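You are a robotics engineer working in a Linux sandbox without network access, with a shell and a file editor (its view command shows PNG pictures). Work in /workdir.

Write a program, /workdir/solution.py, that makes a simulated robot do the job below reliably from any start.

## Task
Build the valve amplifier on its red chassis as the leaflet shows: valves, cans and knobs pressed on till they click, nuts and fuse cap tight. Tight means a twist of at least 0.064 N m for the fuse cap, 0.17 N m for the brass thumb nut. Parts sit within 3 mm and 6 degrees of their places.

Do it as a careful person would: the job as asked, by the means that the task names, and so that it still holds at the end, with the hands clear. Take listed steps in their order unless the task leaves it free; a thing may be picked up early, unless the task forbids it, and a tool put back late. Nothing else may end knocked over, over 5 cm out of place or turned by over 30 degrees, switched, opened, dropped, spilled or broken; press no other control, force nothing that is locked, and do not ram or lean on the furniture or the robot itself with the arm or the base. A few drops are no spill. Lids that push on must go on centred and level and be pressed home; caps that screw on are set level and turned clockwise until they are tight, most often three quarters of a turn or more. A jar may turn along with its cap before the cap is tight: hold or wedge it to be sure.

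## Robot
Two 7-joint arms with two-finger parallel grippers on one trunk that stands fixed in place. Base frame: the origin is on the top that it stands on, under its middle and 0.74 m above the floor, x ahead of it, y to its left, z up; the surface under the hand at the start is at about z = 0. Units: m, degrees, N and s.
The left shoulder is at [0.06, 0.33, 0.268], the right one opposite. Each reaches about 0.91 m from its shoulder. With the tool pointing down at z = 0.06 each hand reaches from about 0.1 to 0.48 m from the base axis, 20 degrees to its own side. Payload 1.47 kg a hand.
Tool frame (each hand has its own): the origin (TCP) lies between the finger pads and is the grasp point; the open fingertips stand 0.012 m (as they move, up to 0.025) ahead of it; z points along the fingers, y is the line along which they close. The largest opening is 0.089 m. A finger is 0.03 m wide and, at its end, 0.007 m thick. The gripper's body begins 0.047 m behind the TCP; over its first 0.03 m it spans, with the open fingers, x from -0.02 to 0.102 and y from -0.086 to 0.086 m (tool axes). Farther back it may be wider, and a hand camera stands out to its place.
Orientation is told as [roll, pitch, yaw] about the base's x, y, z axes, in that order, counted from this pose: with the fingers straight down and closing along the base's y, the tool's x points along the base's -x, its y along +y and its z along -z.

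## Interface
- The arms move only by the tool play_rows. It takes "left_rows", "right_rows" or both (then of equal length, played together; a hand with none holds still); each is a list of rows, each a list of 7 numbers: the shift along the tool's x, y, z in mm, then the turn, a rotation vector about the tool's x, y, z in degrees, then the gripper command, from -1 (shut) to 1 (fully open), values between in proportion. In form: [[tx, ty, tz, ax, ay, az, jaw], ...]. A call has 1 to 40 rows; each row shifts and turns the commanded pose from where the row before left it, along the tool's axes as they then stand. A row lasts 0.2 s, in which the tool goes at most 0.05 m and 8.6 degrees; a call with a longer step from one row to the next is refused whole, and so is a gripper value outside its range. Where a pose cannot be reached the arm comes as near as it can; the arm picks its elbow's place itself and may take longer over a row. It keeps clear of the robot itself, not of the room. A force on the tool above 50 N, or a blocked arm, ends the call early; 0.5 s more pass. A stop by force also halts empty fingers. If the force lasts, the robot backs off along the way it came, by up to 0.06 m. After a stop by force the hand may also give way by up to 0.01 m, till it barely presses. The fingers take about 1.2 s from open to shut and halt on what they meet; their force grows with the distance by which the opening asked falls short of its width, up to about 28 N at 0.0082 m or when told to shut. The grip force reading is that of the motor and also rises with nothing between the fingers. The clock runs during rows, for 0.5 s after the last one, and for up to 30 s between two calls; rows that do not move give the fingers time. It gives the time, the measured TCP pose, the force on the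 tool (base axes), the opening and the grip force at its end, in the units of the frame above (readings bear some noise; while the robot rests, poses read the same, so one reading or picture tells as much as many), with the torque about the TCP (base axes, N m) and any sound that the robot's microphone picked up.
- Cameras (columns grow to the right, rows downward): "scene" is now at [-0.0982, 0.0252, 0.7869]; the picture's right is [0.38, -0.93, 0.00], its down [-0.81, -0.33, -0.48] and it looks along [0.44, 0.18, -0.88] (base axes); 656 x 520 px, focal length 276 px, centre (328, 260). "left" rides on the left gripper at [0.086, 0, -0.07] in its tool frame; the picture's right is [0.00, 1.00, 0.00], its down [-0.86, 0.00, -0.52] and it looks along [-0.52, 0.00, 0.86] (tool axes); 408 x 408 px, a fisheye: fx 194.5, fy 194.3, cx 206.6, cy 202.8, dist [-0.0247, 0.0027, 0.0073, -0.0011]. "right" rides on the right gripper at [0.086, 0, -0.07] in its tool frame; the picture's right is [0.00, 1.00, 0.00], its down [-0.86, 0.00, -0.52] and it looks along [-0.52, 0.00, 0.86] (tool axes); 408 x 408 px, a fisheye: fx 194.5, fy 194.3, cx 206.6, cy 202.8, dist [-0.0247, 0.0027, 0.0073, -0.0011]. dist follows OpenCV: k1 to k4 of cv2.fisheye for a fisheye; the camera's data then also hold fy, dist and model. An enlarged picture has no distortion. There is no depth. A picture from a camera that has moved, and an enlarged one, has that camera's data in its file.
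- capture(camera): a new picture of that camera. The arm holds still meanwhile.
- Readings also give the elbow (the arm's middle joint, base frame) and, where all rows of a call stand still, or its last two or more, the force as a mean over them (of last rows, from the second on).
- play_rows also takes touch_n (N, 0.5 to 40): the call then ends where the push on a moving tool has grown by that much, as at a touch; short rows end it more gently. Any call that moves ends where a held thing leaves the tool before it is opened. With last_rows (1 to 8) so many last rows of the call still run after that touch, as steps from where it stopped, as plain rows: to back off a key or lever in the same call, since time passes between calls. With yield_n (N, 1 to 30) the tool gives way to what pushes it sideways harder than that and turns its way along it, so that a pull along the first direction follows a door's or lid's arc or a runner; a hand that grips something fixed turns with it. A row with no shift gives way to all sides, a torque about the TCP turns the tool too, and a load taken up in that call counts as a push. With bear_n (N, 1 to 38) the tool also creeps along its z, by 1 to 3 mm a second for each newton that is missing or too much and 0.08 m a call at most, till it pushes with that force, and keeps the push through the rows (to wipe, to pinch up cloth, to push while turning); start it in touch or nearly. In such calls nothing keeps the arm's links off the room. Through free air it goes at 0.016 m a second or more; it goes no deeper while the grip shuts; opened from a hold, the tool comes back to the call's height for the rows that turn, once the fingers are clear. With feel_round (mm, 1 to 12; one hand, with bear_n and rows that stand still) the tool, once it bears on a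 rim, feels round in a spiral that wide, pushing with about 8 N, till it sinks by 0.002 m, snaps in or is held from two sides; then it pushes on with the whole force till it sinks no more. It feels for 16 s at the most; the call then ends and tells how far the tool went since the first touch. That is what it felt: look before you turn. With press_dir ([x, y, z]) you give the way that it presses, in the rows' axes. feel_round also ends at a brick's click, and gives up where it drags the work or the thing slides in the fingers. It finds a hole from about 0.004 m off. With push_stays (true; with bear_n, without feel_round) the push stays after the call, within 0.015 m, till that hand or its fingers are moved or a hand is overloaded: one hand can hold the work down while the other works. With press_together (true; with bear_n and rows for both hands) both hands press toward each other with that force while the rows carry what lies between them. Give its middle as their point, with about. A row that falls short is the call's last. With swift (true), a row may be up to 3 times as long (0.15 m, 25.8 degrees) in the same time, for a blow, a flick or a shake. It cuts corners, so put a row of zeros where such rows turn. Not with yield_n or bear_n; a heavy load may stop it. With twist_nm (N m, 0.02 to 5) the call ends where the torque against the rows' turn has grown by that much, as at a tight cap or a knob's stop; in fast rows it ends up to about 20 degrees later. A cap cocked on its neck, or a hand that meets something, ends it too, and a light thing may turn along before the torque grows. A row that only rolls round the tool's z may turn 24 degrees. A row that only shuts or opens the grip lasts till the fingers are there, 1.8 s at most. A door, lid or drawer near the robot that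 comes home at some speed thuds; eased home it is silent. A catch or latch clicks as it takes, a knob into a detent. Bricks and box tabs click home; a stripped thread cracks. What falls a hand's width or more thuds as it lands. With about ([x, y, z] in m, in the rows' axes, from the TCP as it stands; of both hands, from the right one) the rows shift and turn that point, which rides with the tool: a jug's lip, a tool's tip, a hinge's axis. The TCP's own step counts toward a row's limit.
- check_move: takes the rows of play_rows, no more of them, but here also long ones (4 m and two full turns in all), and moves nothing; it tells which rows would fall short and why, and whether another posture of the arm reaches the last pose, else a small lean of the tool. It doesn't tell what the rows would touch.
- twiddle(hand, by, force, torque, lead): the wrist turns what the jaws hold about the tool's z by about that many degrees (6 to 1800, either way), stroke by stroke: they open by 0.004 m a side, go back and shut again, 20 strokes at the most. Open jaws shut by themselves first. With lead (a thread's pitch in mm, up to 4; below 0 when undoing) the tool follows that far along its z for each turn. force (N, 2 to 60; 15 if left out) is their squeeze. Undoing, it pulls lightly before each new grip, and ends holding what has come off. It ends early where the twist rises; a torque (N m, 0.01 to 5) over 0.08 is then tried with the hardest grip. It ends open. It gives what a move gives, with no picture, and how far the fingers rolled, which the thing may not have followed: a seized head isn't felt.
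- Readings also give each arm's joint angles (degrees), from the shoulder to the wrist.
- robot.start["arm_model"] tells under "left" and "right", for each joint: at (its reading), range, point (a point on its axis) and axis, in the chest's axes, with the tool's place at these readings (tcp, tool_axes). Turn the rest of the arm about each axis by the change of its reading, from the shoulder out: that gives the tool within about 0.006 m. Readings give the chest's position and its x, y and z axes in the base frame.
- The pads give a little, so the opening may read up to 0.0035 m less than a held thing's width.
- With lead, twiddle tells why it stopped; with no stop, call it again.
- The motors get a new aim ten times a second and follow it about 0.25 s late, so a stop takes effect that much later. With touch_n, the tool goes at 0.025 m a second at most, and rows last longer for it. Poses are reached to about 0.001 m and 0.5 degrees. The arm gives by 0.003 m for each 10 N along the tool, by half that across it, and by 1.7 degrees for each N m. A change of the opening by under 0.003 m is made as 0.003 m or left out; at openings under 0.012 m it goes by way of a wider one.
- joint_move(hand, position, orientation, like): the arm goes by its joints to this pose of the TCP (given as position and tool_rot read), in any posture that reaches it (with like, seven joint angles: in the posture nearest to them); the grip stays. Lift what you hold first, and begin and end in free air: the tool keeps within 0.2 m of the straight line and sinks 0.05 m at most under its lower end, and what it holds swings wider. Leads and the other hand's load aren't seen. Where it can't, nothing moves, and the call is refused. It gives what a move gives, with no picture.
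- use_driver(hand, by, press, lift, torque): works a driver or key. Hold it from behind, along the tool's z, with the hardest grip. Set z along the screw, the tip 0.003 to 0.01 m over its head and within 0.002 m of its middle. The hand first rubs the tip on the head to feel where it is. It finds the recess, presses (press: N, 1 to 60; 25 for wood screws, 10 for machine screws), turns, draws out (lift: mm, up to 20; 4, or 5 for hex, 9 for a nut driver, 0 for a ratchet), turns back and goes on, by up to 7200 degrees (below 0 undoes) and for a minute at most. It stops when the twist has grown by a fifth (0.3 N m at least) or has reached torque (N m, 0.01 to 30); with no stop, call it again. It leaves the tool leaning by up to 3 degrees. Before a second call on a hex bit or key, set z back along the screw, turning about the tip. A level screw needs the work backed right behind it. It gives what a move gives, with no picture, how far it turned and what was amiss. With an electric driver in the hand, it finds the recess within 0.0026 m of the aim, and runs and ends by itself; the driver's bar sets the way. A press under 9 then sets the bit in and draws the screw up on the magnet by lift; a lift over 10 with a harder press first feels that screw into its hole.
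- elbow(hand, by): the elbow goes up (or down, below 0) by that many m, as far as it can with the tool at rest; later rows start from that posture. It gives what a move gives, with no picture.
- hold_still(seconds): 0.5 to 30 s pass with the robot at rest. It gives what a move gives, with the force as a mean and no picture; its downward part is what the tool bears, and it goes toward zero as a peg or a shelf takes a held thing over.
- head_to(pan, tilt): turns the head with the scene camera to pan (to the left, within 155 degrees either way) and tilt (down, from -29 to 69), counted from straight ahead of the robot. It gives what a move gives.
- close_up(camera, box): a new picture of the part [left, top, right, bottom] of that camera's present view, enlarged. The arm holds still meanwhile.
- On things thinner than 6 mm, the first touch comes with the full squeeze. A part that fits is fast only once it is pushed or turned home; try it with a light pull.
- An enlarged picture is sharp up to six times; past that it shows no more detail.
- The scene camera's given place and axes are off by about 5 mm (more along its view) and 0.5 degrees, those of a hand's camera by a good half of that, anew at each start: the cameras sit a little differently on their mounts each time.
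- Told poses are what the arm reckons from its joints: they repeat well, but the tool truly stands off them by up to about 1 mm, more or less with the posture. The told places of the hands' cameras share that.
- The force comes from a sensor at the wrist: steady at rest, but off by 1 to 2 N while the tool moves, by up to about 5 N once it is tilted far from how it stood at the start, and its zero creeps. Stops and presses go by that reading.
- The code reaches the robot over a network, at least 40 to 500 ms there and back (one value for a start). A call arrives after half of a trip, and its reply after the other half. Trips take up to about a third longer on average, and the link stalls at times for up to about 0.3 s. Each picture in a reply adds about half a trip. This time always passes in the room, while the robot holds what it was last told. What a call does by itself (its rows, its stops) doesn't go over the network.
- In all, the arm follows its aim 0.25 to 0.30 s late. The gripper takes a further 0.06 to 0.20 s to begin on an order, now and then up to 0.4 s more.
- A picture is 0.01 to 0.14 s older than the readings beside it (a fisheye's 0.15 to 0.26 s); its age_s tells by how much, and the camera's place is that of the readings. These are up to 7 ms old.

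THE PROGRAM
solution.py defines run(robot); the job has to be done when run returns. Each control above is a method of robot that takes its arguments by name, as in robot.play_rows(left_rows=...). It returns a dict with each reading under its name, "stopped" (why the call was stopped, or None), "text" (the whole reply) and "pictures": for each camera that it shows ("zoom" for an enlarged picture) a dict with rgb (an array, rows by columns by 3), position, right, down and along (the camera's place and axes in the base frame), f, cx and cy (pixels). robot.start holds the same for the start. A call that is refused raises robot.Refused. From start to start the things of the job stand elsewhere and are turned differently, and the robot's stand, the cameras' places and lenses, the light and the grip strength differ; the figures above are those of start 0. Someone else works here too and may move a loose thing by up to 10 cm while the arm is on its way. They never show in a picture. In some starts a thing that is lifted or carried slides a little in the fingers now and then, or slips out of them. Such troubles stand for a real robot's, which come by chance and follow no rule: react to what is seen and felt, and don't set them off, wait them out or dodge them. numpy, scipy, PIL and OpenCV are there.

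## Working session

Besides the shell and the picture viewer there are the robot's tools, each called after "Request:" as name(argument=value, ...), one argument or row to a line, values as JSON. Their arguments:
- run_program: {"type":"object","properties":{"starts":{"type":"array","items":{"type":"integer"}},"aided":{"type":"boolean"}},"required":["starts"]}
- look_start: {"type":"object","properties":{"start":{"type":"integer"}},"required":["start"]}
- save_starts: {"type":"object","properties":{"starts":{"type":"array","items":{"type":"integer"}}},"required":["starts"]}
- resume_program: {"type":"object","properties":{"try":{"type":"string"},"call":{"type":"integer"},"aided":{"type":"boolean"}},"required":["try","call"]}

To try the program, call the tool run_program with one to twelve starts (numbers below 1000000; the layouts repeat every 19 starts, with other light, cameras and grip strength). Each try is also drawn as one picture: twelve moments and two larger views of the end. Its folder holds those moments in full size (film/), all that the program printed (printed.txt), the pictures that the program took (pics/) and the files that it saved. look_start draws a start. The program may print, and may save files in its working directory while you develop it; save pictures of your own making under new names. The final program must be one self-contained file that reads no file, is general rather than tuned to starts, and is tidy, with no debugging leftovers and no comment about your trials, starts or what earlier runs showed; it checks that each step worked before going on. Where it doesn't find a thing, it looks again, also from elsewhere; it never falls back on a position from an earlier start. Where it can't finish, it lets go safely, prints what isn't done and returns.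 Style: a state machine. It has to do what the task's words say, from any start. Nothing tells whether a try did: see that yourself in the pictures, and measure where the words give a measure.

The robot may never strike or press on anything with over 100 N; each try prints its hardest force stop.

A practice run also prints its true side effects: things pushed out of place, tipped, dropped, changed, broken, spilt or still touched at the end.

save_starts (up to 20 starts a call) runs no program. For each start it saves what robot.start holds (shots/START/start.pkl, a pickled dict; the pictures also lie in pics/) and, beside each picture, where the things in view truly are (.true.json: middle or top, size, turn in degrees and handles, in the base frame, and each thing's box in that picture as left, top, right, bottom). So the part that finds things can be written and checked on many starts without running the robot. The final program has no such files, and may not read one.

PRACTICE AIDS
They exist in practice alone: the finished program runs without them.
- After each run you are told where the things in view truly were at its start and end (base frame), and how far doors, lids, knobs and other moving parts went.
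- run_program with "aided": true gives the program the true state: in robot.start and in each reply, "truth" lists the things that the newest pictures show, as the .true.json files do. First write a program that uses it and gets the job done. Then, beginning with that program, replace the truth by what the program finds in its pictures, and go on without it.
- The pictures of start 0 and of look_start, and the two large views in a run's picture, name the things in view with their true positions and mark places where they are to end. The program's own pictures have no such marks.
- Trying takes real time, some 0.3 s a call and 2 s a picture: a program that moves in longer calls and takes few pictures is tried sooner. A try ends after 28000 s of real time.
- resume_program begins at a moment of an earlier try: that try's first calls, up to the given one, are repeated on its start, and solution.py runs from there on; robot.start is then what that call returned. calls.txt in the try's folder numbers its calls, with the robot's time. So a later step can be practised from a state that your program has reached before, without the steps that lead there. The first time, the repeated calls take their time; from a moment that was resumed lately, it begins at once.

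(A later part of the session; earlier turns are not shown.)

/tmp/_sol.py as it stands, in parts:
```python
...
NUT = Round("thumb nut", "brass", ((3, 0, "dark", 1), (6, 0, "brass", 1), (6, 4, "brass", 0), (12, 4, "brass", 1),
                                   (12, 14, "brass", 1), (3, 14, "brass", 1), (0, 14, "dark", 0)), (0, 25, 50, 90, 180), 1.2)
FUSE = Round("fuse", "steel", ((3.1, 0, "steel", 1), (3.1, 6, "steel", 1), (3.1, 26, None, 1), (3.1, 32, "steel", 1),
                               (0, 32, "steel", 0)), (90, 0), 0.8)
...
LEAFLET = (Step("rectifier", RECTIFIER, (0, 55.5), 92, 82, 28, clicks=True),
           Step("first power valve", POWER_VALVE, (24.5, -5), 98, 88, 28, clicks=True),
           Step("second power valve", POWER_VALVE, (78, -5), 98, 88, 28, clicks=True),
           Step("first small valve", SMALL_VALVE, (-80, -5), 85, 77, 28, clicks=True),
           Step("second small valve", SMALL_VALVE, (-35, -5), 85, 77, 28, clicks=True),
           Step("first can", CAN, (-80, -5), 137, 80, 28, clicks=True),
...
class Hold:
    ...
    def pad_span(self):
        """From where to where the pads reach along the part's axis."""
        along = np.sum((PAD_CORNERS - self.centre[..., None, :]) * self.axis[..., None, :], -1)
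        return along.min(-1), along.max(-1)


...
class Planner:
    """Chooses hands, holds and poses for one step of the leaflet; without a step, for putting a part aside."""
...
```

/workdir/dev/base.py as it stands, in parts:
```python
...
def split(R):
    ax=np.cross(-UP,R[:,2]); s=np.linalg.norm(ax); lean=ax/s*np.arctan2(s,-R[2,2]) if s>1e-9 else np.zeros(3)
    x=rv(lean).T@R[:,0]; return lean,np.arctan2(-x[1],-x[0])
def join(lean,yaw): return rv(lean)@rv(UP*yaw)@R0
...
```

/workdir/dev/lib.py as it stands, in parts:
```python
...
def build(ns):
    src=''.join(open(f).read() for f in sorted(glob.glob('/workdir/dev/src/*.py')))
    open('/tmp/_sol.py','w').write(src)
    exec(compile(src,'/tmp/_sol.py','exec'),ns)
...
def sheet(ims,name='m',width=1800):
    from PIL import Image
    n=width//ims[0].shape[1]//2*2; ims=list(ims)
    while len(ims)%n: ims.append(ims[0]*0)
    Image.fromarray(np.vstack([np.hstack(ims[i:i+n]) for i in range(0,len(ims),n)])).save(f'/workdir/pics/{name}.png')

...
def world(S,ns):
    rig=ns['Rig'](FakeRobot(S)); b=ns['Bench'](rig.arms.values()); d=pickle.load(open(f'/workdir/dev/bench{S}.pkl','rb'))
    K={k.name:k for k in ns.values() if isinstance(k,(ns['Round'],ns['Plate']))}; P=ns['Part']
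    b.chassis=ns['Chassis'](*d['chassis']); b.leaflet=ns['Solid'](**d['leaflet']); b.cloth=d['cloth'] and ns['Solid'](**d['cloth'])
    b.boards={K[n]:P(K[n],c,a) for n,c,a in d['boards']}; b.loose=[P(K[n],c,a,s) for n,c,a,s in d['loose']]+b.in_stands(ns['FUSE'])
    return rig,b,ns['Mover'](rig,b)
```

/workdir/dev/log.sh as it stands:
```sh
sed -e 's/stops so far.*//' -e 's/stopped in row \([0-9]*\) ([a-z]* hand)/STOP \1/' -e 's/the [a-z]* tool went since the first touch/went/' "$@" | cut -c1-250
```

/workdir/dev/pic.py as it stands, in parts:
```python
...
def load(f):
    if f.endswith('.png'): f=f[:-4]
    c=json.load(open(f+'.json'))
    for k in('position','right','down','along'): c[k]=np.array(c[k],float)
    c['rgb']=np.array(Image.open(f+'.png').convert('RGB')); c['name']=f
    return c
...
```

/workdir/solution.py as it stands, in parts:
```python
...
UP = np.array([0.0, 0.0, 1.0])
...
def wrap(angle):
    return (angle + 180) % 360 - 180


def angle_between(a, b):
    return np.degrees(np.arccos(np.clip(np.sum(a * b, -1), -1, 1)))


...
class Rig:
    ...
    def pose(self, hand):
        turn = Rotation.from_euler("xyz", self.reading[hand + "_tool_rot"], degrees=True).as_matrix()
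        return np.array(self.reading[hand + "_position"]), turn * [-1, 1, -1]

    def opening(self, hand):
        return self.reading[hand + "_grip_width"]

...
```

```bash
cd /workdir/dev; cat > x.py <<'EOF'
from lib import *
build(globals()); G=globals()
np.set_printoptions(precision=2,suppress=True,linewidth=200)
rig,b,mv=world(100,G); b.fitted=list(LEAFLET[:9])
pl=Planner(rig,b,mv,NUT,LEAFLET[9]); H=pl.holds
for i in np.argsort(pl.fitting_costs['right'])[:10]: print(H.axis[i],H.centre[i]*1e3,H.cost[i].round(2),pl.fitting_costs['right'][i].round(2),np.array(H[i].pad_span())*1e3)
part=[p for p in b.loose if p.kind is NUT][1]; print(part)
EOF
python x.py
cat > wrap.py <<'EOF'


# ---- development wrapper
import pickle as _pk, time as _tm, traceback as _tb, sys as _sys
np.set_printoptions(precision=1,suppress=True,linewidth=250)
CFG={}
class _Stop(BaseException): pass
class _W:
    def __init__(s,robot):
        s._r=robot; s.start=robot.start; s.Refused=robot.Refused; s.n=0; s.f=open('log.txt','w'); s.t=0; s.rec=[]; s.truth=[]; s.tag=''; s.line=''; s.bad=0
    def note(s,*a): print(f'   [{s.n}]',*a,file=s.f,flush=True)
    def __getattr__(s,name):
        def f(**kw):
            try: r=getattr(s._r,name)(**kw)
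            except s._r.Refused as e: s.note('REFUSED',name,e); raise
            s.n+=1
            hs=[h for h in('left','right') if h+'_rows' in kw or kw.get('hand')==h]
            a={k:(len(v) if k.endswith('rows') and not isinstance(v,int) else np.round(v,2).tolist() if not isinstance(v,(str,bool)) else v) for k,v in kw.items() if k!='box'}
            ex=[l[:330].split('; the commanded')[0] for l in r['text'].split('\n') if not l.startswith(('left_','right_','time','chest','head pan','left joints','right joints'))]
            o=''
            if 'left_position' in r:
                s.t=r['time']
                for h in hs: o+=f" {h[0].upper()} {(np.array(r[h+'_position'])*1000).round(1).tolist()} {r[h+'_tool_rot']} F{r[h+'_ft_force']} T{r[h+'_wrist_torque']} w{r[h+'_grip_width']*1000:.1f}/{r[h+'_grip_force']} q{np.round(r[h+'_joint angles']).astype(int).tolist()}"
            if name=='close_up':
                s.truth=r.get('truth',[]); j=s.job; h=kw['camera']
                s.rec.append(dict(n=s.n,tag=s.tag,hand=h,pic=r['pictures']['zoom'],pose=j.rig.pose(h),opening=j.rig.opening(h),truth=s.truth,error=j.rig.cameras[h].error,wood=j.rig.cameras[h].wood,
                    hold=j.hold and (j.hold.kind.name,j.hold.centre,j.hold.axis,j.hold.width),part=j.part and (j.part.kind.name,j.part.centre,j.part.axis),step=j.to_do and j.to_do[0].name))
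            for w in('leant','out of reach','thud','crack'):
                if w in r['text'] and name!='check_move': s.line+=f' !{w}@{s.n}'
            print(s.n,f'{s.t:.1f}',name,' '.join(f'{k}={v}' for k,v in a.items()),o.replace(', ',','),*(ex if name!='close_up' else []),file=s.f,flush=True)
            if s.t>CFG.get('tmax',1500): raise _Stop()
            return r
        return f
_KEY={'rectifier':'rectifier','power valve':'power','small valve':'small','screening can':'screening can','fuse cap':'fuse cap','knob':'knob','thumb nut':'nut','fuse':'fuse','valve guard':'guard'}
def _true(part):
    T=[t for t in DEV.truth if _KEY[part.kind.name] in t['name'] and 'board' not in t['name'] and (part.kind is not FUSE or t['name']=='fuse')]
    if not T: return ''
    t=min(T,key=lambda t:np.linalg.norm(t['centre']-part.centre)); return f" err{(part.centre-t['centre'])*1e3} tilt {angle_between(part.axis,UP):.0f}/{t['tilt']}"
def _hs(h): return 'end' if abs(h.axis[1])>.5 else f'phi{np.degrees(np.arctan2(h.axis[0],-h.axis[2])):.0f}[{h.pad_span()[0]*1e3:.0f},{h.pad_span()[1]*1e3:.0f}]x{h.centre[0]*1e3:.0f}'
def _tag(name,after=None):
    f=getattr(Eyes,name)
    def w(self,*a,**k):
        old=DEV.tag; DEV.tag=name
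        try: r=f(self,*a,**k)
        finally: DEV.tag=old
        if after: after(self,r,*a)
        return r
    setattr(Eyes,name,w)
def _ch(self,r,*a):
    c=self.bench.chassis; t=[t for t in DEV.truth if 'chassis' in t['name']]
    DEV.note('CHASSIS',f'{c.x*1e3:.1f} {c.y*1e3:.1f} {wrap(c.yaw):.2f}',t and (t[0]['centre'],t[0]['yaw']),[(h,k.error*[1e3,1e3,1e3,1,1,1]) for h,k in self.rig.cameras.items()] if len(a)==2 else '')
_tag('inspect',lambda s,r,p: DEV.note('INSPECT',p.kind.name,p.centre*1e3,'->',r and f'{r.centre*1e3} {np.round(r.axis,2).tolist()} s{r.score:.2f}'+_true(r)))
_tag('check_hold',lambda s,r,h,hold: DEV.note('HOLD',_hs(hold),_true(hold.part(*s.rig.pose(h))),'->',_hs(r),_true(r.part(*s.rig.pose(h)))))
_tag('survey',lambda s,r,*a: DEV.note('SURVEY',[(p.kind.name,np.round(p.centre*1e3).astype(int).tolist(),round(float(p.score),2)) for p in s.bench.loose]))
for _n in('check_chassis','calibrate','find_chassis'): _tag(_n,_ch)
def _state(name):
    f=getattr(Job,name)
    def w(self):
        DEV.job=self; t=_tm.process_time(); n=len(self.to_do); DEV.note('==',name.upper(),self.to_do[0].name if self.to_do else '')
        try: nxt=f(self)
        except Setback as e:
            DEV.note('SETBACK',e); DEV.line+=f' X{name}@{DEV.n}'; DEV.bad+=1
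            if DEV.bad>CFG.get('bad',99): print(e); raise _Stop()
            raise
        o=''
        if name in('pick','pass_over') and self.hold: o=f' {self.hand[0].upper()} {_hs(self.hold)}'; DEV.note(o)
        if name in('put_down','clear_way','search'): DEV.line+=' '+name
        DEV.note(f'cpu {_tm.process_time()-t:.1f}')
        if len(self.to_do)<n:
            if DEV.line: print(f'{LEAFLET[15-n].name} t={DEV.t:.0f}{DEV.line}')
            DEV.line=''
        if name=='survey' and 'steps' in CFG:
            k=CFG['steps']; k=k(self) if callable(k) else k; self.to_do=[LEAFLET[i] for i in k]
        return nxt
    setattr(Job,name,w)
for _s in list(State)[:-1]: _state(_s.name.lower())
_run=run
def run(robot):
    global DEV
    DEV=_W(robot); t0=_tm.time()
    try: _run(DEV)
    except _Stop: print('dev stop')
    except Exception: print(_tb.format_exc()[-900:])
    print(f'end t={DEV.t:.0f} calls={DEV.n} real={_tm.time()-t0:.0f} cpu={_tm.process_time():.0f}',DEV.line)
    if CFG.get('rec',1): _pk.dump(DEV.rec,open('rec.pkl','wb'))
EOF
cat > mk.sh <<'EOF'
# usage: mk.sh 'CFG.update(...)'  -> dev build;  mk.sh final -> clean build
cd /workdir/dev
if [ "$1" = final ]; then cat src/*.py > ../solution.py; else (cat src/*.py wrap.py; echo "$1") > ../solution.py; fi
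python -c "import ast;ast.parse(open('/workdir/solution.py').read())" && wc -l ../solution.py
EOF
bash mk.sh 'CFG.update(bad=3,tmax=260)'
```

```text
[ 0.  0. -1.] [ 0.    0.   17.99] 0.17 0.46 [-7. 30.]
[ 0.  0. -1.] [ 0.    0.   19.49] 0.18 0.47 [-5.5 31.5]
[ 0.  0. -1.] [ 0.    0.   20.99] 0.19 0.49 [-4. 33.]
[ 0.  0. -1.] [ 0.    0.   22.49] 0.23 0.52 [-2.5 34.5]
[ 0.  0. -1.] [ 0.    0.   16.49] 0.16 0.58 [-8.5 28.5]
[-0.26  0.   -0.97] [-1.04  0.   21.12] 0.21 0.61 [-7.88 35.62]
[ 0.26  0.   -0.97] [ 1.04  0.   21.12] 0.21 0.61 [-7.88 35.62]
[ 0.26  0.   -0.97] [-2.25  0.   21.8 ] 0.23 0.62 [-6.38 37.12]
[-0.26  0.   -0.97] [ 2.25  0.   21.8 ] 0.23 0.62 [-6.38 37.12]
[ 0.  0. -1.] [ 0.    0.   23.99] 0.33 0.62 [-1. 36.]
Part(kind=Round(name='thumb nut', colour='brass', profile=((3, 0, 'dark', 1), (6, 0, 'brass', 1), (6, 4, 'brass', 0), (12, 4, 'brass', 1), (12, 14, 'brass', 1), (3, 14, 'brass', 1), (0, 14, 'dark', 0)), rests=(0, 25, 50, 90, 180), sure=1.2, doubt=0.0), centre=array([ 0.25, -0.2 ,  0.02]), axis=array([-0.02,  0.15,  0.99]), score=np.float64(2.0041396220525107))
2075 ../solution.py
```

Request:
run_program(
  starts=[100,101,102,114],
  aided=true,
)

```text
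start 100: the program ran to its end; ended at 261 s after 173 calls; force stops 0; side effects: va small1 is still touched; picture: runs/018_start100/film.png
truly, at the start (base frame, m): amplifier chassis middle [0.275, 0.225, 0.077], turned -90.0 degrees; fuse middle [0.23, 0.01, 0.025], turned -90.0 degrees; valve guard middle [0.375, -0.07, 0.02], turned -90.0 degrees; small valve middle [0.318, 0.461, 0.019], turned -171.0 degrees; screening can middle [0.284, 0.377, 0.014], turned -90.0 degrees; power valve middle [0.305, 0.01, 0.053], turned -90.0 degrees; small valve middle [0.399, 0.41, 0.02], turned -167.0 degrees; screening can middle [0.323, 0.581, 0.023], turned 68.0 degrees; power valve middle [0.305, -0.07, 0.053], turned -90.0 degrees; rectifier valve middle [0.293, -0.122, 0.024], turned 21.0 degrees; cream knob middle [0.221, 0.503, 0.019], turned -80.0 degrees; cream knob middle [0.179, 0.6, 0.014], turned -36.0 degrees; cream knob middle [0.234, 0.396, 0.019], turned 85.0 degrees; fuse cap middle [0.253, -0.073, 0.021], turned -85.0 degrees; brass thumb nut middle [0.255, -0.199, 0.016], turned -16.0 degrees; brass thumb nut middle [0.079, -0.127, 0.007], turned 168.0 degrees
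truly, at the end (base frame, m): amplifier chassis middle [0.275, 0.225, 0.077], turned -90.0 degrees; fuse middle [0.23, 0.01, 0.025], turned -90.0 degrees; valve guard middle [0.375, -0.07, 0.02], turned -90.0 degrees; small valve middle [0.27, 0.307, 0.075], turned 141.0 degrees; screening can middle [0.284, 0.377, 0.014], turned -90.0 degrees; power valve middle [0.27, 0.201, 0.088], turned -70.0 degrees; small valve middle [0.312, -0.059, 0.25], turned 93.0 degrees; screening can middle [0.323, 0.581, 0.023], turned 68.0 degrees; power valve middle [0.27, 0.147, 0.088], turned -140.0 degrees; rectifier valve middle [0.331, 0.225, 0.082], turned -19.0 degrees; cream knob middle [0.221, 0.503, 0.019], turned -80.0 degrees; cream knob middle [0.179, 0.6, 0.014], turned -36.0 degrees; cream knob middle [0.234, 0.396, 0.019], turned 85.0 degrees; fuse cap middle [0.251, -0.073, 0.02], turned 166.0 degrees; brass thumb nut middle [0.255, -0.199, 0.016], turned -16.0 degrees; brass thumb nut middle [0.079, -0.127, 0.007], turned 168.0 degrees
dev stop
end t=260 calls=173 real=480 cpu=40

start 101: the program ran to its end; ended at 263 s after 182 calls; force stops 0; side effects: va small1 is still touched; picture: runs/018_start101/film.png
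truly, at the start (base frame, m): amplifier chassis middle [0.252, 0.224, 0.077], turned -99.0 degrees; fuse middle [0.23, 0.01, 0.025], turned -90.0 degrees; valve guard middle [0.375, -0.07, 0.02], turned -90.0 degrees; small valve middle [0.115, 0.547, 0.011], turned -48.0 degrees; screening can middle [0.406, 0.494, 0.023], turned -16.0 degrees; power valve middle [0.305, -0.024, 0.024], turned -7.0 degrees; small valve middle [0.26, 0.587, 0.019], turned -20.0 degrees; screening can middle [0.236, 0.412, 0.023], turned -19.0 degrees; power valve middle [0.305, -0.07, 0.053], turned -90.0 degrees; rectifier valve middle [0.304, -0.187, 0.024], turned -10.0 degrees; cream knob middle [0.262, 0.533, 0.019], turned -2.0 degrees; cream knob middle [0.208, 0.549, 0.019], turned -170.0 degrees; cream knob middle [0.383, 0.645, 0.01], turned -13.0 degrees; fuse cap middle [0.171, -0.113, 0.011], turned -167.0 degrees; brass thumb nut middle [0.267, -0.122, 0.016], turned 104.0 degrees; brass thumb nut middle [0.216, -0.184, 0.016], turned 76.0 degrees
truly, at the end (base frame, m): amplifier chassis middle [0.252, 0.224, 0.077], turned -100.0 degrees; fuse middle [0.23, 0.01, 0.025], turned -90.0 degrees; valve guard middle [0.375, -0.07, 0.02], turned -90.0 degrees; small valve middle [0.14, 0.631, 0.011], turned -19.0 degrees; screening can middle [0.406, 0.494, 0.023], turned -16.0 degrees; power valve middle [0.243, 0.201, 0.088], turned -21.0 degrees; small valve middle [0.261, 0.307, 0.075], turned -180.0 degrees; screening can middle [0.236, 0.412, 0.023], turned -19.0 degrees; power valve middle [0.234, 0.148, 0.088], turned -150.0 degrees; rectifier valve middle [0.308, 0.215, 0.082], turned -54.0 degrees; cream knob middle [0.262, 0.533, 0.019], turned -2.0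 degrees; cream knob middle [0.208, 0.549, 0.019], turned -170.0 degrees; cream knob middle [0.383, 0.645, 0.01], turned -13.0 degrees; fuse cap middle [0.171, -0.113, 0.011], turned -167.0 degrees; brass thumb nut middle [0.267, -0.122, 0.016], turned 104.0 degrees; small valve board middle [0.3, 0.495, 0.009], turned -90.0 degrees
first small valve: the fingers did not close on the part as they should
dev stop
end t=263 calls=182 real=494 cpu=37  Xpick@143

start 102: the program ran to its end; ended at 261 s after 192 calls; force stops 0; side effects: none; picture: runs/018_start102/film.png
truly, at the start (base frame, m): amplifier chassis middle [0.306, 0.222, 0.077], turned 5.0 degrees; fuse middle [0.237, 0.011, 0.025], turned -91.0 degrees; valve guard middle [0.381, -0.07, 0.02], turned -91.0 degrees; small valve middle [0.269, 0.432, 0.019], turned 162.0 degrees; screening can middle [0.301, 0.588, 0.023], turned 137.0 degrees; power valve middle [0.255, -0.172, 0.024], turned 10.0 degrees; small valve middle [0.383, 0.343, 0.011], turned 141.0 degrees; screening can middle [0.393, 0.593, 0.023], turned 124.0 degrees; power valve middle [0.329, -0.042, 0.024], turned 38.0 degrees; rectifier valve middle [0.271, -0.106, 0.024], turned -122.0 degrees; cream knob middle [0.138, 0.45, 0.01], turned -123.0 degrees; cream knob middle [0.356, 0.463, 0.019], turned -89.0 degrees; cream knob middle [0.394, 0.526, 0.019], turned 63.0 degrees; fuse cap middle [0.219, -0.075, 0.021], turned -34.0 degrees; brass thumb nut middle [0.318, -0.198, 0.016], turned 135.0 degrees; brass thumb nut middle [0.322, 0.076, 0.011], turned 174.0 degrees
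truly, at the end (base frame, m): amplifier chassis middle [0.306, 0.222, 0.077], turned 5.0 degrees; fuse middle [0.237, 0.011, 0.025], turned -91.0 degrees; valve guard middle [0.381, -0.07, 0.02], turned -91.0 degrees; small valve middle [0.269, 0.432, 0.019], turned 162.0 degrees; screening can middle [0.301, 0.588, 0.023], turned 137.0 degrees; power valve middle [0.332, 0.219, 0.088], turned -83.0 degrees; small valve middle [0.225, 0.21, 0.075], turned 63.0 degrees; screening can middle [0.393, 0.593, 0.023], turned 124.0 degrees; power valve middle [0.385, 0.223, 0.088], turned -91.0 degrees; rectifier valve middle [0.302, 0.278, 0.082], turned -90.0 degrees; cream knob middle [0.138, 0.45, 0.01], turned -123.0 degrees; cream knob middle [0.356, 0.463, 0.019], turned -89.0 degrees; cream knob middle [0.394, 0.526, 0.019], turned 63.0 degrees; fuse cap middle [0.223, -0.077, 0.02], turned -27.0 degrees; brass thumb nut middle [0.318, -0.198, 0.016], turned 135.0 degrees; brass thumb nut middle [0.322, 0.076, 0.011], turned 174.0 degrees
first small valve t=255 put_down
dev stop
end t=260 calls=192 real=494 cpu=39

start 114: the program ran to its end; ended at 241 s after 139 calls; force stops 0; side effects: va large0 is still touched; picture: runs/018_start114/film.png
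truly, at the start (base frame, m): amplifier chassis middle [0.291, 0.206, 0.077], turned -159.0 degrees; fuse middle [0.23, 0.01, 0.025], turned -90.0 degrees; valve guard middle [0.375, -0.07, 0.02], turned -90.0 degrees; small valve middle [0.444, 0.349, 0.011], turned 147.0 degrees; screening can middle [0.346, 0.51, 0.023], turned 131.0 degrees; power valve middle [0.305, 0.01, 0.053], turned -90.0 degrees; small valve middle [0.336, 0.412, 0.019], turned -166.0 degrees; screening can middle [0.181, 0.501, 0.021], turned 79.0 degrees; power valve middle [0.305, -0.07, 0.053], turned -90.0 degrees; rectifier valve middle [0.306, -0.185, 0.024], turned -13.0 degrees; cream knob middle [0.262, 0.649, 0.01], turned -92.0 degrees; cream knob middle [0.213, 0.371, 0.011], turned 170.0 degrees; cream knob middle [0.415, 0.51, 0.019], turned 90.0 degrees; fuse cap middle [0.255, -0.06, 0.021], turned 71.0 degrees; brass thumb nut middle [0.181, -0.152, 0.009], turned -4.0 degrees; brass thumb nut middle [0.198, -0.094, 0.016], turned 178.0 degrees
truly, at the end (base frame, m): amplifier chassis middle [0.291, 0.206, 0.077], turned -159.0 degrees; fuse middle [0.23, 0.01, 0.025], turned -90.0 degrees; valve guard middle [0.375, -0.07, 0.02], turned -90.0 degrees; small valve middle [0.444, 0.349, 0.011], turned 147.0 degrees; screening can middle [0.346, 0.51, 0.023], turned 131.0 degrees; power valve middle [0.264, 0.201, 0.095], turned 42.0 degrees; small valve middle [0.336, 0.412, 0.019], turned -166.0 degrees; screening can middle [0.181, 0.501, 0.021], turned 79.0 degrees; power valve middle [0.305, -0.07, 0.053], turned -90.0 degrees; rectifier valve middle [0.311, 0.153, 0.082], turned -134.0 degrees; cream knob middle [0.262, 0.649, 0.01], turned -92.0 degrees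; cream knob middle [0.213, 0.371, 0.011], turned 170.0 degrees; cream knob middle [0.415, 0.51, 0.019], turned 90.0 degrees; fuse cap middle [0.254, -0.058, 0.02], turned 110.0 degrees; brass thumb nut middle [0.181, -0.152, 0.009], turned -4.0 degrees; brass thumb nut middle [0.198, -0.094, 0.016], turned 179.0 degrees
first power valve: the part did not go home
first power valve: the part did not go home
first power valve: the part did not go home
the part did not go home
dev stop
end t=241 calls=139 real=473 cpu=30  Xfit@109 Xfit@119 Xfit@129 Xfit@139
```

```bash
cd /workdir
grep -v "cpu\|check_move\|close_up" runs/018_start114/log.txt | sed -n '1,200p' | cut -c1-330 | grep -v "swift" | head -120
```

```text
   [0] == SURVEY rectifier
   [5] CHASSIS 292.8 202.9 -159.20 ([0.291, 0.206, 0.077], -159.0) 
   [14] CHASSIS 290.9 206.2 -159.12 ([0.291, 0.206, 0.077], -159.0) [('left', array([0., 0., 0., 0., 0., 0.])), ('right', array([ 1.3, -1.8,  1.6,  0.1,  0.3,  0.1]))]
   [26] SURVEY [('valve guard', [375, -70, 19], 2.09), ('thumb nut', [198, -94, 15], 1.96), ('thumb nut', [181, -152, 8], 1.93), ('rectifier', [306, -185, 23], 1.25), ('power valve', [304, 10, 53], 1.25), ('power valve', [304, -71, 54], 1.11), ('fuse cap', [254, -60, 20], 1.6)]
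   [35] CHASSIS 290.8 206.0 -159.23 ([0.291, 0.206, 0.077], -159.0) [('left', array([-0.5, -0.5, -3.4, -0.2,  0.1, -0.1])), ('right', array([ 1.4, -1.8,  1.6,  0.1,  0.2,  0.1]))]
   [47] SURVEY [('valve guard', [375, -70, 19], 2.09), ('thumb nut', [198, -94, 15], 1.96), ('thumb nut', [181, -152, 8], 1.93), ('knob', [213, 370, 13], 1.8), ('screening can', [346, 509, 23], 1.73), ('knob', [262, 650, 11], 1.75), ('knob', [415, 509, 19], 1.68), ('rectifier', [306, -185, 23], 1.25), ('power valve', [304, 10, 5
   [47] == CHOOSE rectifier
   [47] == INSPECT rectifier
   [53] INSPECT rectifier [ 305.9 -184.5   22.9] -> [ 306.6 -184.6   23.2] [0.97, -0.23, -0.06] s1.21 err[ 0.6  0.4 -0.8] tilt 93/92
   [53] == PICK rectifier
56 71.1 play_rows right_rows=2 touch_n=4  R [289.2,-187.7,44.9] [-20.3,-3.4,166.7] F[0.0,0.0,-0.1] T[0.01,0.0,-0.01] w45.1/0.0 q[59,-24,-43,177,12,14,20]
57 72.6 play_rows right_rows=1  R [289.3,-187.7,45.0] [-20.3,-3.3,166.7] F[-0.1,0.0,0.4] T[0.01,-0.01,-0.01] w29.7/27.8 q[59,-24,-43,177,12,14,20]
58 73.8 play_rows right_rows=2  R [289.1,-187.8,94.7] [-20.3,-3.4,166.7] F[0.2,0.2,-0.3] T[-0.03,0.04,0.0] w29.7/27.8 q[43,-37,-29,176,4,30,29]
   [58]  R phi90[-32,-2]x17
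   [58] == DECIDE rectifier
   [58] == PASS_OVER rectifier
   [63] HOLD phi90[-32,-2]x17  err[-0.1 -0.3 -0.3] tilt 45/44 -> phi90[-32,-2]x17  err[-0.1 -0.3 -0.3] tilt 45/44
64 80.8 play_rows left_rows=2  L [310.0,79.1,297.3] [45.1,0.0,179.9] F[1.3,-0.4,-0.1] T[0.03,0.15,-0.15] w50.8/0.1 q[11,-43,9,152,55,65,-4]
65 83.0 play_rows left_rows=2 touch_n=4  L [309.7,53.9,271.2] [45.5,0.1,180.0] F[1.3,-0.2,-0.3] T[0.0,0.15,-0.15] w50.8/0.0 q[14,-39,13,154,61,59,-6]
66 84.5 play_rows left_rows=1  L [309.7,53.9,271.3] [45.6,0.1,179.9] F[1.1,-0.4,0.2] T[-0.11,0.1,-0.24] w27.6/28.0 q[14,-39,13,154,61,59,-6]
67 85.6 play_rows right_rows=1  R [309.8,3.1,252.1] [0.2,44.6,-90.0] F[0.1,-0.1,0.0] T[0.01,0.01,-0.01] w39.2/0.1 q[94,-45,-51,156,-5,22,-44]
68 86.9 play_rows right_rows=2  R [310.0,-39.6,295.2] [0.3,44.7,-89.9] F[0.0,0.0,-0.2] T[0.03,0.0,-0.02] w39.2/0.0 q[84,-55,-45,155,-8,35,-42]
   [68]  L phi-0[7,44]x0
   [68] == DECIDE rectifier
   [68] == FIT rectifier
   [72] CHASSIS 290.8 205.9 -159.25 ([0.291, 0.206, 0.077], -159.0) 
   [75] HOLD phi-0[7,44]x0  err[-0.6 -0.4 -0.6] tilt 0/1 -> phi-0[7,44]x0  err[-0.6 -0.4 -0.6] tilt 0/1
76 95.7 play_rows left_rows=1 touch_n=4  L [310.8,154.9,128.3] [-0.2,0.3,160.1] F[-0.4,0.0,-0.2] T[0.02,-0.04,-0.01] w27.6/27.8 q[2,-28,34,157,20,48,-1]
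77 99.5 play_rows left_rows=3 bear_n=28 press_dir=[-0.01, 0.0, 1.0] feel_round=3  L [311.6,152.7,113.8] [-0.4,0.2,160.2] F[-1.6,0.6,0.7] T[-0.04,-0.02,0.0] w27.3/27.7 q[2,-25,35,158,20,45,0] the left tool went since the first touch: [0.0005, -0.0004, -0.0084] heard: snap stopped in row 3 (left hand): it sank and bears again, or 
78 100.8 play_rows left_rows=1  L [311.8,152.4,114.0] [-0.4,0.1,160.2] F[-0.3,0.0,-0.3] T[0.0,-0.03,0.0] w37.1/0.0 q[2,-25,35,158,20,45,0]
79 101.9 play_rows left_rows=2  L [311.8,152.7,164.2] [-0.4,0.3,160.2] F[-0.1,-0.1,-0.5] T[0.02,-0.01,-0.01] w37.1/0.1 q[3,-32,31,154,19,56,0]
   [79] == CHOOSE first power valve
   [79] == INSPECT first power valve
   [85] INSPECT power valve [304.2  10.   52.8] -> [305.3  10.   50.1] [-0.0, -0.0, -1.0] s0.86 err[ 0.3 -0.  -2.9] tilt 180/0
   [85] == PICK first power valve
88 114.9 play_rows right_rows=2 touch_n=4  R [304.9,9.4,84.6] [0.2,-0.2,-179.7] F[0.0,0.1,0.2] T[0.0,0.01,-0.01] w47.3/0.1 q[50,4,4,138,0,38,54]
89 116.4 play_rows right_rows=1  R [305.0,9.5,84.6] [0.2,-0.2,-179.7] F[0.2,0.0,0.4] T[0.02,0.02,-0.01] w29.7/27.5 q[50,4,4,138,0,38,54]
90 117.5 play_rows right_rows=2  R [304.2,9.3,133.8] [0.2,-0.3,-179.7] F[0.2,-0.1,-0.7] T[0.01,0.04,-0.02] w29.7/27.5 q[50,-2,5,136,0,46,54]
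   [90]  R phi180[-47,-9]x0
   [90] == DECIDE first power valve
   [90] == PASS_OVER first power valve
   [95] HOLD phi180[-47,-9]x0  err[0.4 3.  0.5] tilt 90/90 -> phi180[-47,-9]x0  err[0.4 3.  0.5] tilt 90/90
96 125.6 play_rows left_rows=1  L [350.0,103.9,249.9] [-90.2,15.0,0.1] F[3.1,-0.2,-2.8] T[-0.42,0.01,-0.47] w53.2/0.1 q[-22,-10,17,158,87,95,136]
97 128.2 play_rows left_rows=2 touch_n=4  L [350.7,56.0,250.6] [-90.2,15.1,0.1] F[3.1,0.0,-2.7] T[-0.4,0.01,-0.47] w53.2/0.0 q[-17,-10,22,157,97,90,137]
98 129.9 play_rows left_rows=1  L [350.5,56.3,250.1] [-90.1,15.1,0.1] F[2.9,0.8,-2.8] T[-0.39,-0.01,-0.58] w31.1/28.0 q[-17,-10,22,157,97,90,137]
99 131.3 play_rows right_rows=1  R [350.3,-4.5,250.6] [-89.0,75.1,-178.9] F[0.1,0.0,-0.1] T[0.03,0.0,0.0] w41.3/0.2 q[49,-8,-31,155,103,77,-135]
100 132.6 play_rows right_rows=3  R [350.5,-64.6,250.1] [-89.1,75.2,-179.1] F[0.1,-0.1,0.0] T[0.02,0.01,0.01] w41.3/0.1 q[42,-12,-37,157,91,81,-134]
   [100]  L phi-0[1,38]x0
   [100] == DECIDE first power valve
   [100] == FIT first power valve
   [104] CHASSIS 290.8 205.7 -159.20 ([0.291, 0.206, 0.077], -159.0) 
   [107] HOLD phi-0[1,38]x0  err[0.8 0.5 2.9] tilt 0/180 -> phi-0[1,38]x0  err[0.8 0.5 2.9] tilt 0/180
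108 144.1 play_rows left_rows=1 touch_n=4  L [265.7,202.0,127.8] [0.0,-0.5,40.0] F[-0.4,-0.1,-0.3] T[0.02,-0.05,0.0] w31.1/27.7 q[13,-43,22,168,18,54,-122]
109 161.6 play_rows left_rows=3 bear_n=28 press_dir=[0.01, 0.0, 1.0] feel_round=3  L [268.0,201.6,122.2] [0.6,-0.3,38.9] F[-3.6,6.1,10.9] T[0.33,0.18,-0.05] w31.1/27.8 q[14,-41,20,168,16,52,-122] the left tool went since the first touch: [0.0007, 0.0002, -0.0004]
   [109] SETBACK the part did not go home
   [109] == RECOVER first power valve
110 162.8 play_rows right_rows=1  R [398.3,-452.9,279.6] [-0.2,0.0,160.1] F[0.3,0.0,0.1] T[0.0,0.03,-0.02] w51.1/0.1 q[0,-24,-18,131,-7,72,7]
111 164.1 play_rows left_rows=3  L [267.7,201.5,178.9] [0.1,-0.1,39.4] F[-0.1,-0.1,-0.3] T[0.03,-0.01,-0.01] w31.1/28.2 q[14,-47,17,162,14,65,-121]
   [111] == DECIDE first power valve
   [111] == FIT first power valve
   [114] CHASSIS 290.9 205.6 -159.21 ([0.291, 0.206, 0.077], -159.0) 
   [117] HOLD phi-0[1,38]x0  err[0.7 0.4 1.8] tilt 0/180 -> phi-0[1,38]x0  err[0.7 0.4 1.8] tilt 0/180
118 170.4 play_rows left_rows=1 touch_n=4  L [266.5,200.8,128.9] [-0.1,-0.1,39.8] F[-0.2,-0.1,-0.3] T[0.02,-0.02,0.0] w31.1/28.2 q[16,-42,18,168,15,53,-120]
119 188.0 play_rows left_rows=3 bear_n=28 press_dir=[0.0, 0.0, 1.0] feel_round=5  L [263.0,201.0,124.1] [-0.2,-0.6,40.3] F[1.3,2.4,8.3] T[0.16,-0.1,-0.01] w31.1/28.6 q[18,-42,17,169,14,52,-118] the left tool went since the first touch: [-0.0043, 0.0, 0.0013]
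   [119] SETBACK the part did not go home
   [119] == RECOVER first power valve
120 189.5 play_rows right_rows=1  R [398.3,-452.9,279.5] [-0.2,0.0,160.1] F[0.0,0.1,0.0] T[-0.01,0.0,-0.01] w61.2/0.0 q[0,-24,-18,131,-7,72,7]
121 190.8 play_rows left_rows=3  L [261.2,201.3,180.5] [-0.2,-0.4,39.8] F[-0.6,0.0,-0.7] T[0.0,-0.1,0.0] w31.1/27.8 q[18,-49,14,163,12,65,-118]
   [121] == DECIDE first power valve
   [121] == FIT first power valve
   [124] CHASSIS 290.8 205.6 -159.20 ([0.291, 0.206, 0.077], -159.0) 
   [127] HOLD phi-0[1,38]x0  err[0.2 0.3 2.5] tilt 0/179 -> phi-0[1,38]x0  err[0.2 0.3 2.5] tilt 0/179
128 197.4 play_rows left_rows=1 touch_n=4  L [266.8,201.3,128.8] [0.0,-0.2,39.8] F[-0.3,-0.2,-0.2] T[0.04,-0.05,-0.01] w31.1/28.0 q[19,-42,15,168,12,53,-117]
129 214.9 play_rows left_rows=3 bear_n=28 press_dir=[0.0, -0.0, 1.0] feel_round=5  L [263.7,199.0,124.4] [0.3,-1.4,39.7] F[3.7,2.2,7.0] T[0.15,-0.25,0.0] w31.1/28.0 q[21,-41,15,169,11,52,-115] the left tool went since the first touch: [-0.004, -0.0026, 0.002]
   [129] SETBACK the part did not go home
   [129] == RECOVER first power valve
130 216.0 play_rows right_rows=1  R [398.2,-453.0,279.5] [-0.2,0.0,160.1] F[0.2,0.0,-0.2] T[0.0,0.02,-0.01] w71.1/0.0 q[0,-24,-17,131,-7,72,7]
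131 217.4 play_rows left_rows=3  L [261.4,200.1,181.0] [0.5,-0.9,39.7] F[-0.3,-0.1,-0.2] T[0.02,-0.04,-0.01] w31.1/28.0 q[21,-48,12,162,9,65,-115]
   [131] == DECIDE first power valve
   [131] == FIT first power valve
   [134] CHASSIS 290.9 205.5 -159.20 ([0.291, 0.206, 0.077], -159.0) 
   [137] HOLD phi-0[1,38]x0  err[0.4 0.2 2. ] tilt 0/179 -> phi-0[1,38]x0  err[0.4 0.2 2. ] tilt 0/179
138 223.7 play_rows left_rows=1 touch_n=4  L [266.0,200.5,128.1] [0.3,-0.2,40.0] F[-0.1,0.0,-0.3] T[0.01,-0.01,0.01] w31.1/28.1 q[22,-41,12,168,9,53,-115]
139 241.3 play_rows left_rows=3 bear_n=28 press_dir=[0.0, -0.01, 1.0] feel_round=5  L [264.1,200.6,122.8] [-0.2,-0.3,40.0] F[1.8,0.0,7.4] T[0.02,-0.14,0.0] w31.1/27.7 q[23,-41,11,170,9,51,-114] the left tool went since the first touch: [-0.0036, -0.0005, 0.0002]
   [139] SETBACK the part did not go home
```

```bash
cd /workdir; for s in 100 101 102; do echo == $s; grep "INSPECT .*->\|HOLD\|SETBACK\|feel_round\|^   \[[0-9]*\]  [LR]" runs/018_start$s/log.txt | sed 's/ -> phi.*//; s/play_rows.*feel_round=/feel/; s/ q\[[^]]*\]//; s/stopped in row.*//; s/the [a-z]* tool went since the first touch//' | cut -c1-200; done; sed -n '/^13[4-9] \|^14[0-9] /p' runs/018_start101/log.txt | cut -c1-250
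```

```text
== 100
   [53] INSPECT rectifier [ 292.  -123.2   23.4] -> [ 292.3 -123.8   23.7] [0.93, 0.36, 0.01] s1.22 err[-0.7 -1.8 -0.3] tilt 89/92
   [58]  R phi-105[-41,-2]x-17
   [63] HOLD phi-105[-41,-2]x-17  err[ 0.9 -1.8 -0.8] tilt 45/47
   [68]  L phi-0[8,45]x1
   [75] HOLD phi-0[8,45]x1  err[ 0.8  1.8 -1.7] tilt 0/2
77 111.0 feel3  L [331.5,225.7,112.0] [-0.5,-0.8,-120.0] F[-0.3,0.6,0.8] T[-0.06,-0.08,0.02] w27.2/27.8 : [-0.0003, 0.0034, -0.0114] heard: snap 
   [85] INSPECT power valve [305.1   9.   53.3] -> [305.    8.7  51.6] [0.0, 0.0, 1.0] s0.99 err[-0.  -1.3 -1.4] tilt 0/0
   [90]  L phi0[-3,34]x0
   [96] HOLD phi0[-3,34]x0  err[ 0.  -0.2 -1. ] tilt 0/1
98 142.4 feel3  L [270.7,200.9,107.9] [0.5,0.8,20.1] F[-0.9,0.4,0.8] T[0.01,-0.03,-0.05] w29.5/28.7 : [0.0002, 0.0009, -0.0092] heard: snap 
   [106] INSPECT power valve [304.3 -71.5  53.7] -> [305.4 -71.5  52.3] [0.0, 0.0, 1.0] s1.08 err[ 0.4 -1.5 -0.7] tilt 0/0
   [111]  R phi-0[1,38]x-0
   [117] HOLD phi-0[1,38]x-0  err[0.2 0.3 0.4] tilt 0/1
119 175.4 feel3  R [270.1,147.4,113.3] [-0.3,-0.6,-49.9] F[0.3,-0.8,0.6] T[0.05,-0.02,0.0] w29.5/28.4 : [0.0005, 0.0011, -0.0082] heard: snap 
   [127] INSPECT small valve [317.4 460.1  20.5] -> [317.8 460.5  18.9] [-0.15, 0.99, -0.01] s0.99 err[-0.2 -0.5 -0.1] tilt 91/90
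   [132]  L phi-90[-23,7]x-8
   [137] HOLD phi-90[-23,7]x-8  err[-0.1 -0.2 -0.5] tilt 45/44
   [142]  R phi0[11,48]x-1
   [149] HOLD phi0[11,48]x-1  err[-0.7  0.  -0.1] tilt 0/0
151 227.1 feel3  R [269.9,307.7,110.9] [0.3,-0.1,-120.2] F[-0.8,-2.1,0.9] T[-0.03,-0.04,0.0] w20.9/27.5 : [-0.0015, 0.0024, -0.0076] heard: snap 
   [159] INSPECT small valve [397.9 407.9  19.9] -> [399.3 407.7  17.8] [0.22, -0.97, -0.03] s1.08 err[ 0.3 -2.3 -2.2] tilt 92/90
   [164]  L phi-90[-37,-7]x-22
   [169] HOLD phi-90[-37,-7]x-22  err[-0.6 -2.2 -0.2] tilt 45/43
== 101
   [53] INSPECT rectifier [ 304.6 -186.6   23.3] -> [ 304.4 -185.7   22.8] [0.98, -0.17, -0.06] s1.15 err[ 0.4  1.3 -1.2] tilt 93/92
   [59]  R phi90[-32,-2]x17
   [64] HOLD phi90[-32,-2]x17  err[ 0.   0.3 -0.3] tilt 45/43
   [69]  L phi0[7,44]x-0
   [76] HOLD phi0[7,44]x-0  err[ 0.1 -0.1 -0.4] tilt 0/2
78 103.5 feel3  L [308.4,214.2,113.7] [-1.4,0.3,-120.3] F[-1.5,0.3,1.5] T[-0.06,-0.14,0.01] w27.2/27.6 : [0.0002, -0.0006, -0.0076] heard: snap 
   [86] INSPECT power valve [305.4 -23.   24.9] -> [305.6 -25.8  25.2] [0.99, -0.1, 0.03] s0.91 err[0.6 0.2 0.2] tilt 88/91
   [91]  R phi-120[-55,-10]x-22
   [96] HOLD phi-120[-55,-10]x-22  err[0.3 0.2 1.7] tilt 70/73
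   [101]  L phi0[11,48]x0
   [108] HOLD phi0[11,48]x0  err[0.3 0.7 4.9] tilt 0/1
110 156.2 feel3  L [243.2,199.9,128.3] [-1.0,0.8,-120.3] F[-1.3,0.8,0.7] T[-0.02,-0.06,0.0] w29.2/27.7 : [0.0002, -0.0003, -0.0082] heard: snap 
   [118] INSPECT power valve [305.  -69.5  54.4] -> [305.6 -69.6  52.2] [0.0, 0.0, 1.0] s1.13 err[ 0.6  0.4 -0.8] tilt 0/0
   [123]  R phi-0[1,38]x0
   [129] HOLD phi-0[1,38]x0  err[ 0.4 -0.   0.1] tilt 0/0
131 188.3 feel3  R [235.0,147.9,113.8] [-0.8,-0.3,-60.1] F[-0.4,-0.9,0.9] T[0.07,-0.06,0.0] w29.6/27.6 : [0.0005, 0.0005, -0.0089] heard: snap 
   [139] INSPECT small valve [115.7 547.4  10.6] -> [115.9 547.9   9.8] [0.74, 0.67, -0.02] s1.15 err[ 0.9  0.9 -1.2] tilt 91/90
   [143] SETBACK the fingers did not close on the part as they should
   [152] INSPECT small valve [115.9 547.9   9.8] -> None
   [158] INSPECT small valve [259.4 587.2  18.4] -> [259.1 585.5  18.5] [-0.37, -0.93, 0.01] s1.16 err[-0.9 -1.5 -0.5] tilt 90/90
   [163]  L phi-90[-36,-6]x-21
   [168] HOLD phi-90[-36,-6]x-21  err[-0.1  0.7  1.1] tilt 45/50
   [173]  R phi0[2,39]x0
   [180] HOLD phi0[2,39]x0  err[0.1 0.5 1.2] tilt 0/4
182 263.3 feel5  R [261.1,307.6,102.5] [-0.6,0.2,-79.9] F[0.0,-1.2,0.9] T[0.06,-0.01,-0.03] w20.8/28.2 : [0.0005, 0.0031, -0.0075] heard: snap 
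== 102
   [52] INSPECT rectifier [ 270.9 -104.8   24. ] -> [ 271.5 -104.9   22.7] [-0.53, -0.85, -0.02] s1.14 err[ 0.5  1.1 -1.3] tilt 91/92
   [57]  R phi-90[-28,2]x-13
   [62] HOLD phi-90[-28,2]x-13  err[-0.2  0.  -1.5] tilt 45/46
   [67]  L phi0[8,45]x0
   [74] HOLD phi0[8,45]x0  err[ 0.1  0.5 -0.5] tilt 0/1
76 92.8 feel3  L [301.5,277.7,113.2] [-0.2,-0.4,179.8] F[-1.0,-0.2,0.7] T[-0.07,-0.05,0.0] w27.7/28.1 : [0.0006, 0.0001, -0.0089] heard: snap 
   [84] INSPECT power valve [ 255.1 -171.    25.3] -> [ 254.4 -168.9   23.6] [0.99, 0.16, -0.0] s1.33 err[-0.6  1.1 -1.4] tilt 90/91
   [89]  R phi-90[-33,-3]x-18
   [94] HOLD phi-90[-33,-3]x-18  err[-0.2  0.3 -0.5] tilt 45/46
   [99]  L phi-0[6,43]x0
   [106] HOLD phi-0[6,43]x0  err[-1.   0.6  0.4] tilt 0/1
108 137.6 feel3  L [331.5,218.6,119.2] [-0.4,-0.9,179.8] F[-1.5,-0.2,0.7] T[-0.01,-0.04,0.0] w29.0/27.8 : [0.0003, -0.001, -0.0072] heard: snap 
   [116] INSPECT power valve [327.8 -40.5  25.2] -> [328.8 -40.2  23.8] [0.69, -0.72, -0.01] s1.14 err[-0.2  1.8 -0.2] tilt 91/91
   [121]  R phi-105[-32,6]x-9
   [126] HOLD phi-105[-32,6]x-9  err[-0.5  0.  -0.5] tilt 45/46
   [131]  L phi0[12,49]x0
   [138] HOLD phi0[12,49]x0  err[-0.7  0.5 -0.7] tilt 0/1
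140 182.4 feel3  L [384.7,222.9,123.5] [-0.6,-0.9,180.0] F[-1.7,0.1,1.3] T[0.0,-0.02,0.0] w29.7/27.9 : [0.0, -0.0011, -0.0074] heard: snap 
   [148] INSPECT small valve [383.2 343.8   9.9] -> [384.2 344.4   9.6] [0.64, 0.77, 0.0] s1.11 err[ 1.2  1.4 -1.4] tilt 90/90
   [153]  L phi75[-8,31]x-7
   [164] INSPECT small valve [ 99.7 579.7   9.5] -> [ 98.9 577.1   9.5] [1.0, 0.01, -0.01] s1.08 err[ 0.9  0.1 -1.5] tilt 90/90
   [169]  L phi-90[-37,-7]x-22
   [174] HOLD phi-90[-37,-7]x-22  err[-0.1 -1.1 -0.3] tilt 45/45
   [179]  R phi0[2,39]x-0
   [186] HOLD phi0[2,39]x-0  err[0.2 0.5 1.3] tilt 0/0
188 252.2 feel5  R [225.5,210.7,102.6] [0.6,-0.1,-169.9] F[0.0,0.1,1.5] T[0.02,0.03,0.01] w20.8/27.5 : [-0.0021, -0.0012, -0.0076] heard: snap 
134 190.9 check_move left_rows=14 right_rows=14  every row is in reach
135 196.8 play_rows left_rows=14 right_rows=14 swift=True  L [132.4,555.6,134.4] [0.0,-0.3,-135.0] F[-0.2,0.0,0.3] T[0.0,-0.02,0.0] w39.2/0.0 q[-24,-61,-49,165,-45,72,10] R [398.6,-452.4,280.8] [0.2,-0.2,159.9] F[-0.1,-0.2,0.2] T[0.01,-0.02,0.0] w39.
136 196.8 close_up camera=left 
137 196.8 check_move left_rows=11  every row is in reach
138 200.5 play_rows left_rows=11 swift=True  L [98.7,538.8,134.2] [0.2,-0.2,45.0] F[0.4,-0.1,0.6] T[0.02,0.06,0.0] w39.2/0.0 q[-66,-53,-15,172,-14,60,156]
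139 200.5 close_up camera=left 
140 200.5 check_move left_rows=9  every row is in reach
141 203.6 play_rows left_rows=4 swift=True  L [101.8,539.9,61.4] [-10.2,1.1,42.4] F[-0.3,-0.1,0.2] T[0.0,-0.04,0.01] w36.0/0.0 q[-62,-30,-28,172,-10,43,145]
142 205.6 play_rows left_rows=1 touch_n=4  L [101.4,540.7,31.9] [-10.0,1.6,42.0] F[0.0,0.1,0.2] T[0.0,0.02,0.0] w36.0/0.0 q[-59,-21,-30,173,-8,33,142]
143 207.2 play_rows left_rows=1  L [101.4,540.5,31.8] [-10.0,1.6,41.9] F[0.2,-0.2,-0.1] T[0.03,0.04,0.0] w0.0/21.0 q[-59,-21,-30,173,-8,33,142]
144 208.7 play_rows left_rows=1  L [101.4,540.5,31.7] [-10.0,1.6,41.9] F[0.2,-0.2,0.0] T[0.03,0.03,0.0] w10.0/0.1 q[-59,-21,-30,173,-8,33,142]
145 210.1 play_rows left_rows=3  L [100.9,539.8,92.5] [-9.7,1.2,42.1] F[0.1,-0.3,0.4] T[0.05,0.04,0.01] w10.0/0.1 q[-63,-38,-26,171,-11,52,147]
146 211.5 play_rows right_rows=1  R [398.6,-451.9,280.8] [0.2,-0.2,160.0] F[0.0,-0.3,0.1] T[0.04,-0.01,0.0] w49.2/0.0 q[42,-38,-48,129,-28,80,26]
147 211.5 check_move left_rows=5  every row is in reach
148 213.7 play_rows left_rows=5 swift=True  L [120.1,510.3,133.4] [-0.2,0.2,22.3] F[0.0,-0.3,0.4] T[0.04,0.01,0.0] w10.0/0.0 q[-59,-61,-15,175,-14,66,142]
149 213.7 close_up camera=left 
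```

```bash
cd /workdir/dev; cat > r1.py <<'EOF'
# usage: r1.py run:n,n,n run:n ... -> sheet of recorded pictures
from lib import *
import cv2
ims=[]
for a in sys.argv[1:]:
    run,ns=a.split(':'); rec={r['n']:r for r in pickle.load(open(glob.glob(f'/workdir/runs/{run}/rec.pkl')[0],'rb'))}
    if ns.isalpha() or '_' in ns: ns=[n for n,r in rec.items() if r['tag']==ns]
    else: ns=map(int,ns.split(','))
    for n in ns:
        im=cv2.resize(rec[n]['pic']['rgb'],(300,300),interpolation=cv2.INTER_AREA); cv2.putText(im,f'{run[-3:]}:{n}',(2,12),0,.45,(255,0,255),1,cv2.LINE_AA); ims.append(im)
sheet(ims)
EOF
python r1.py 018_start114:inspect 018_start101:inspect
```

```text
(no output)
```

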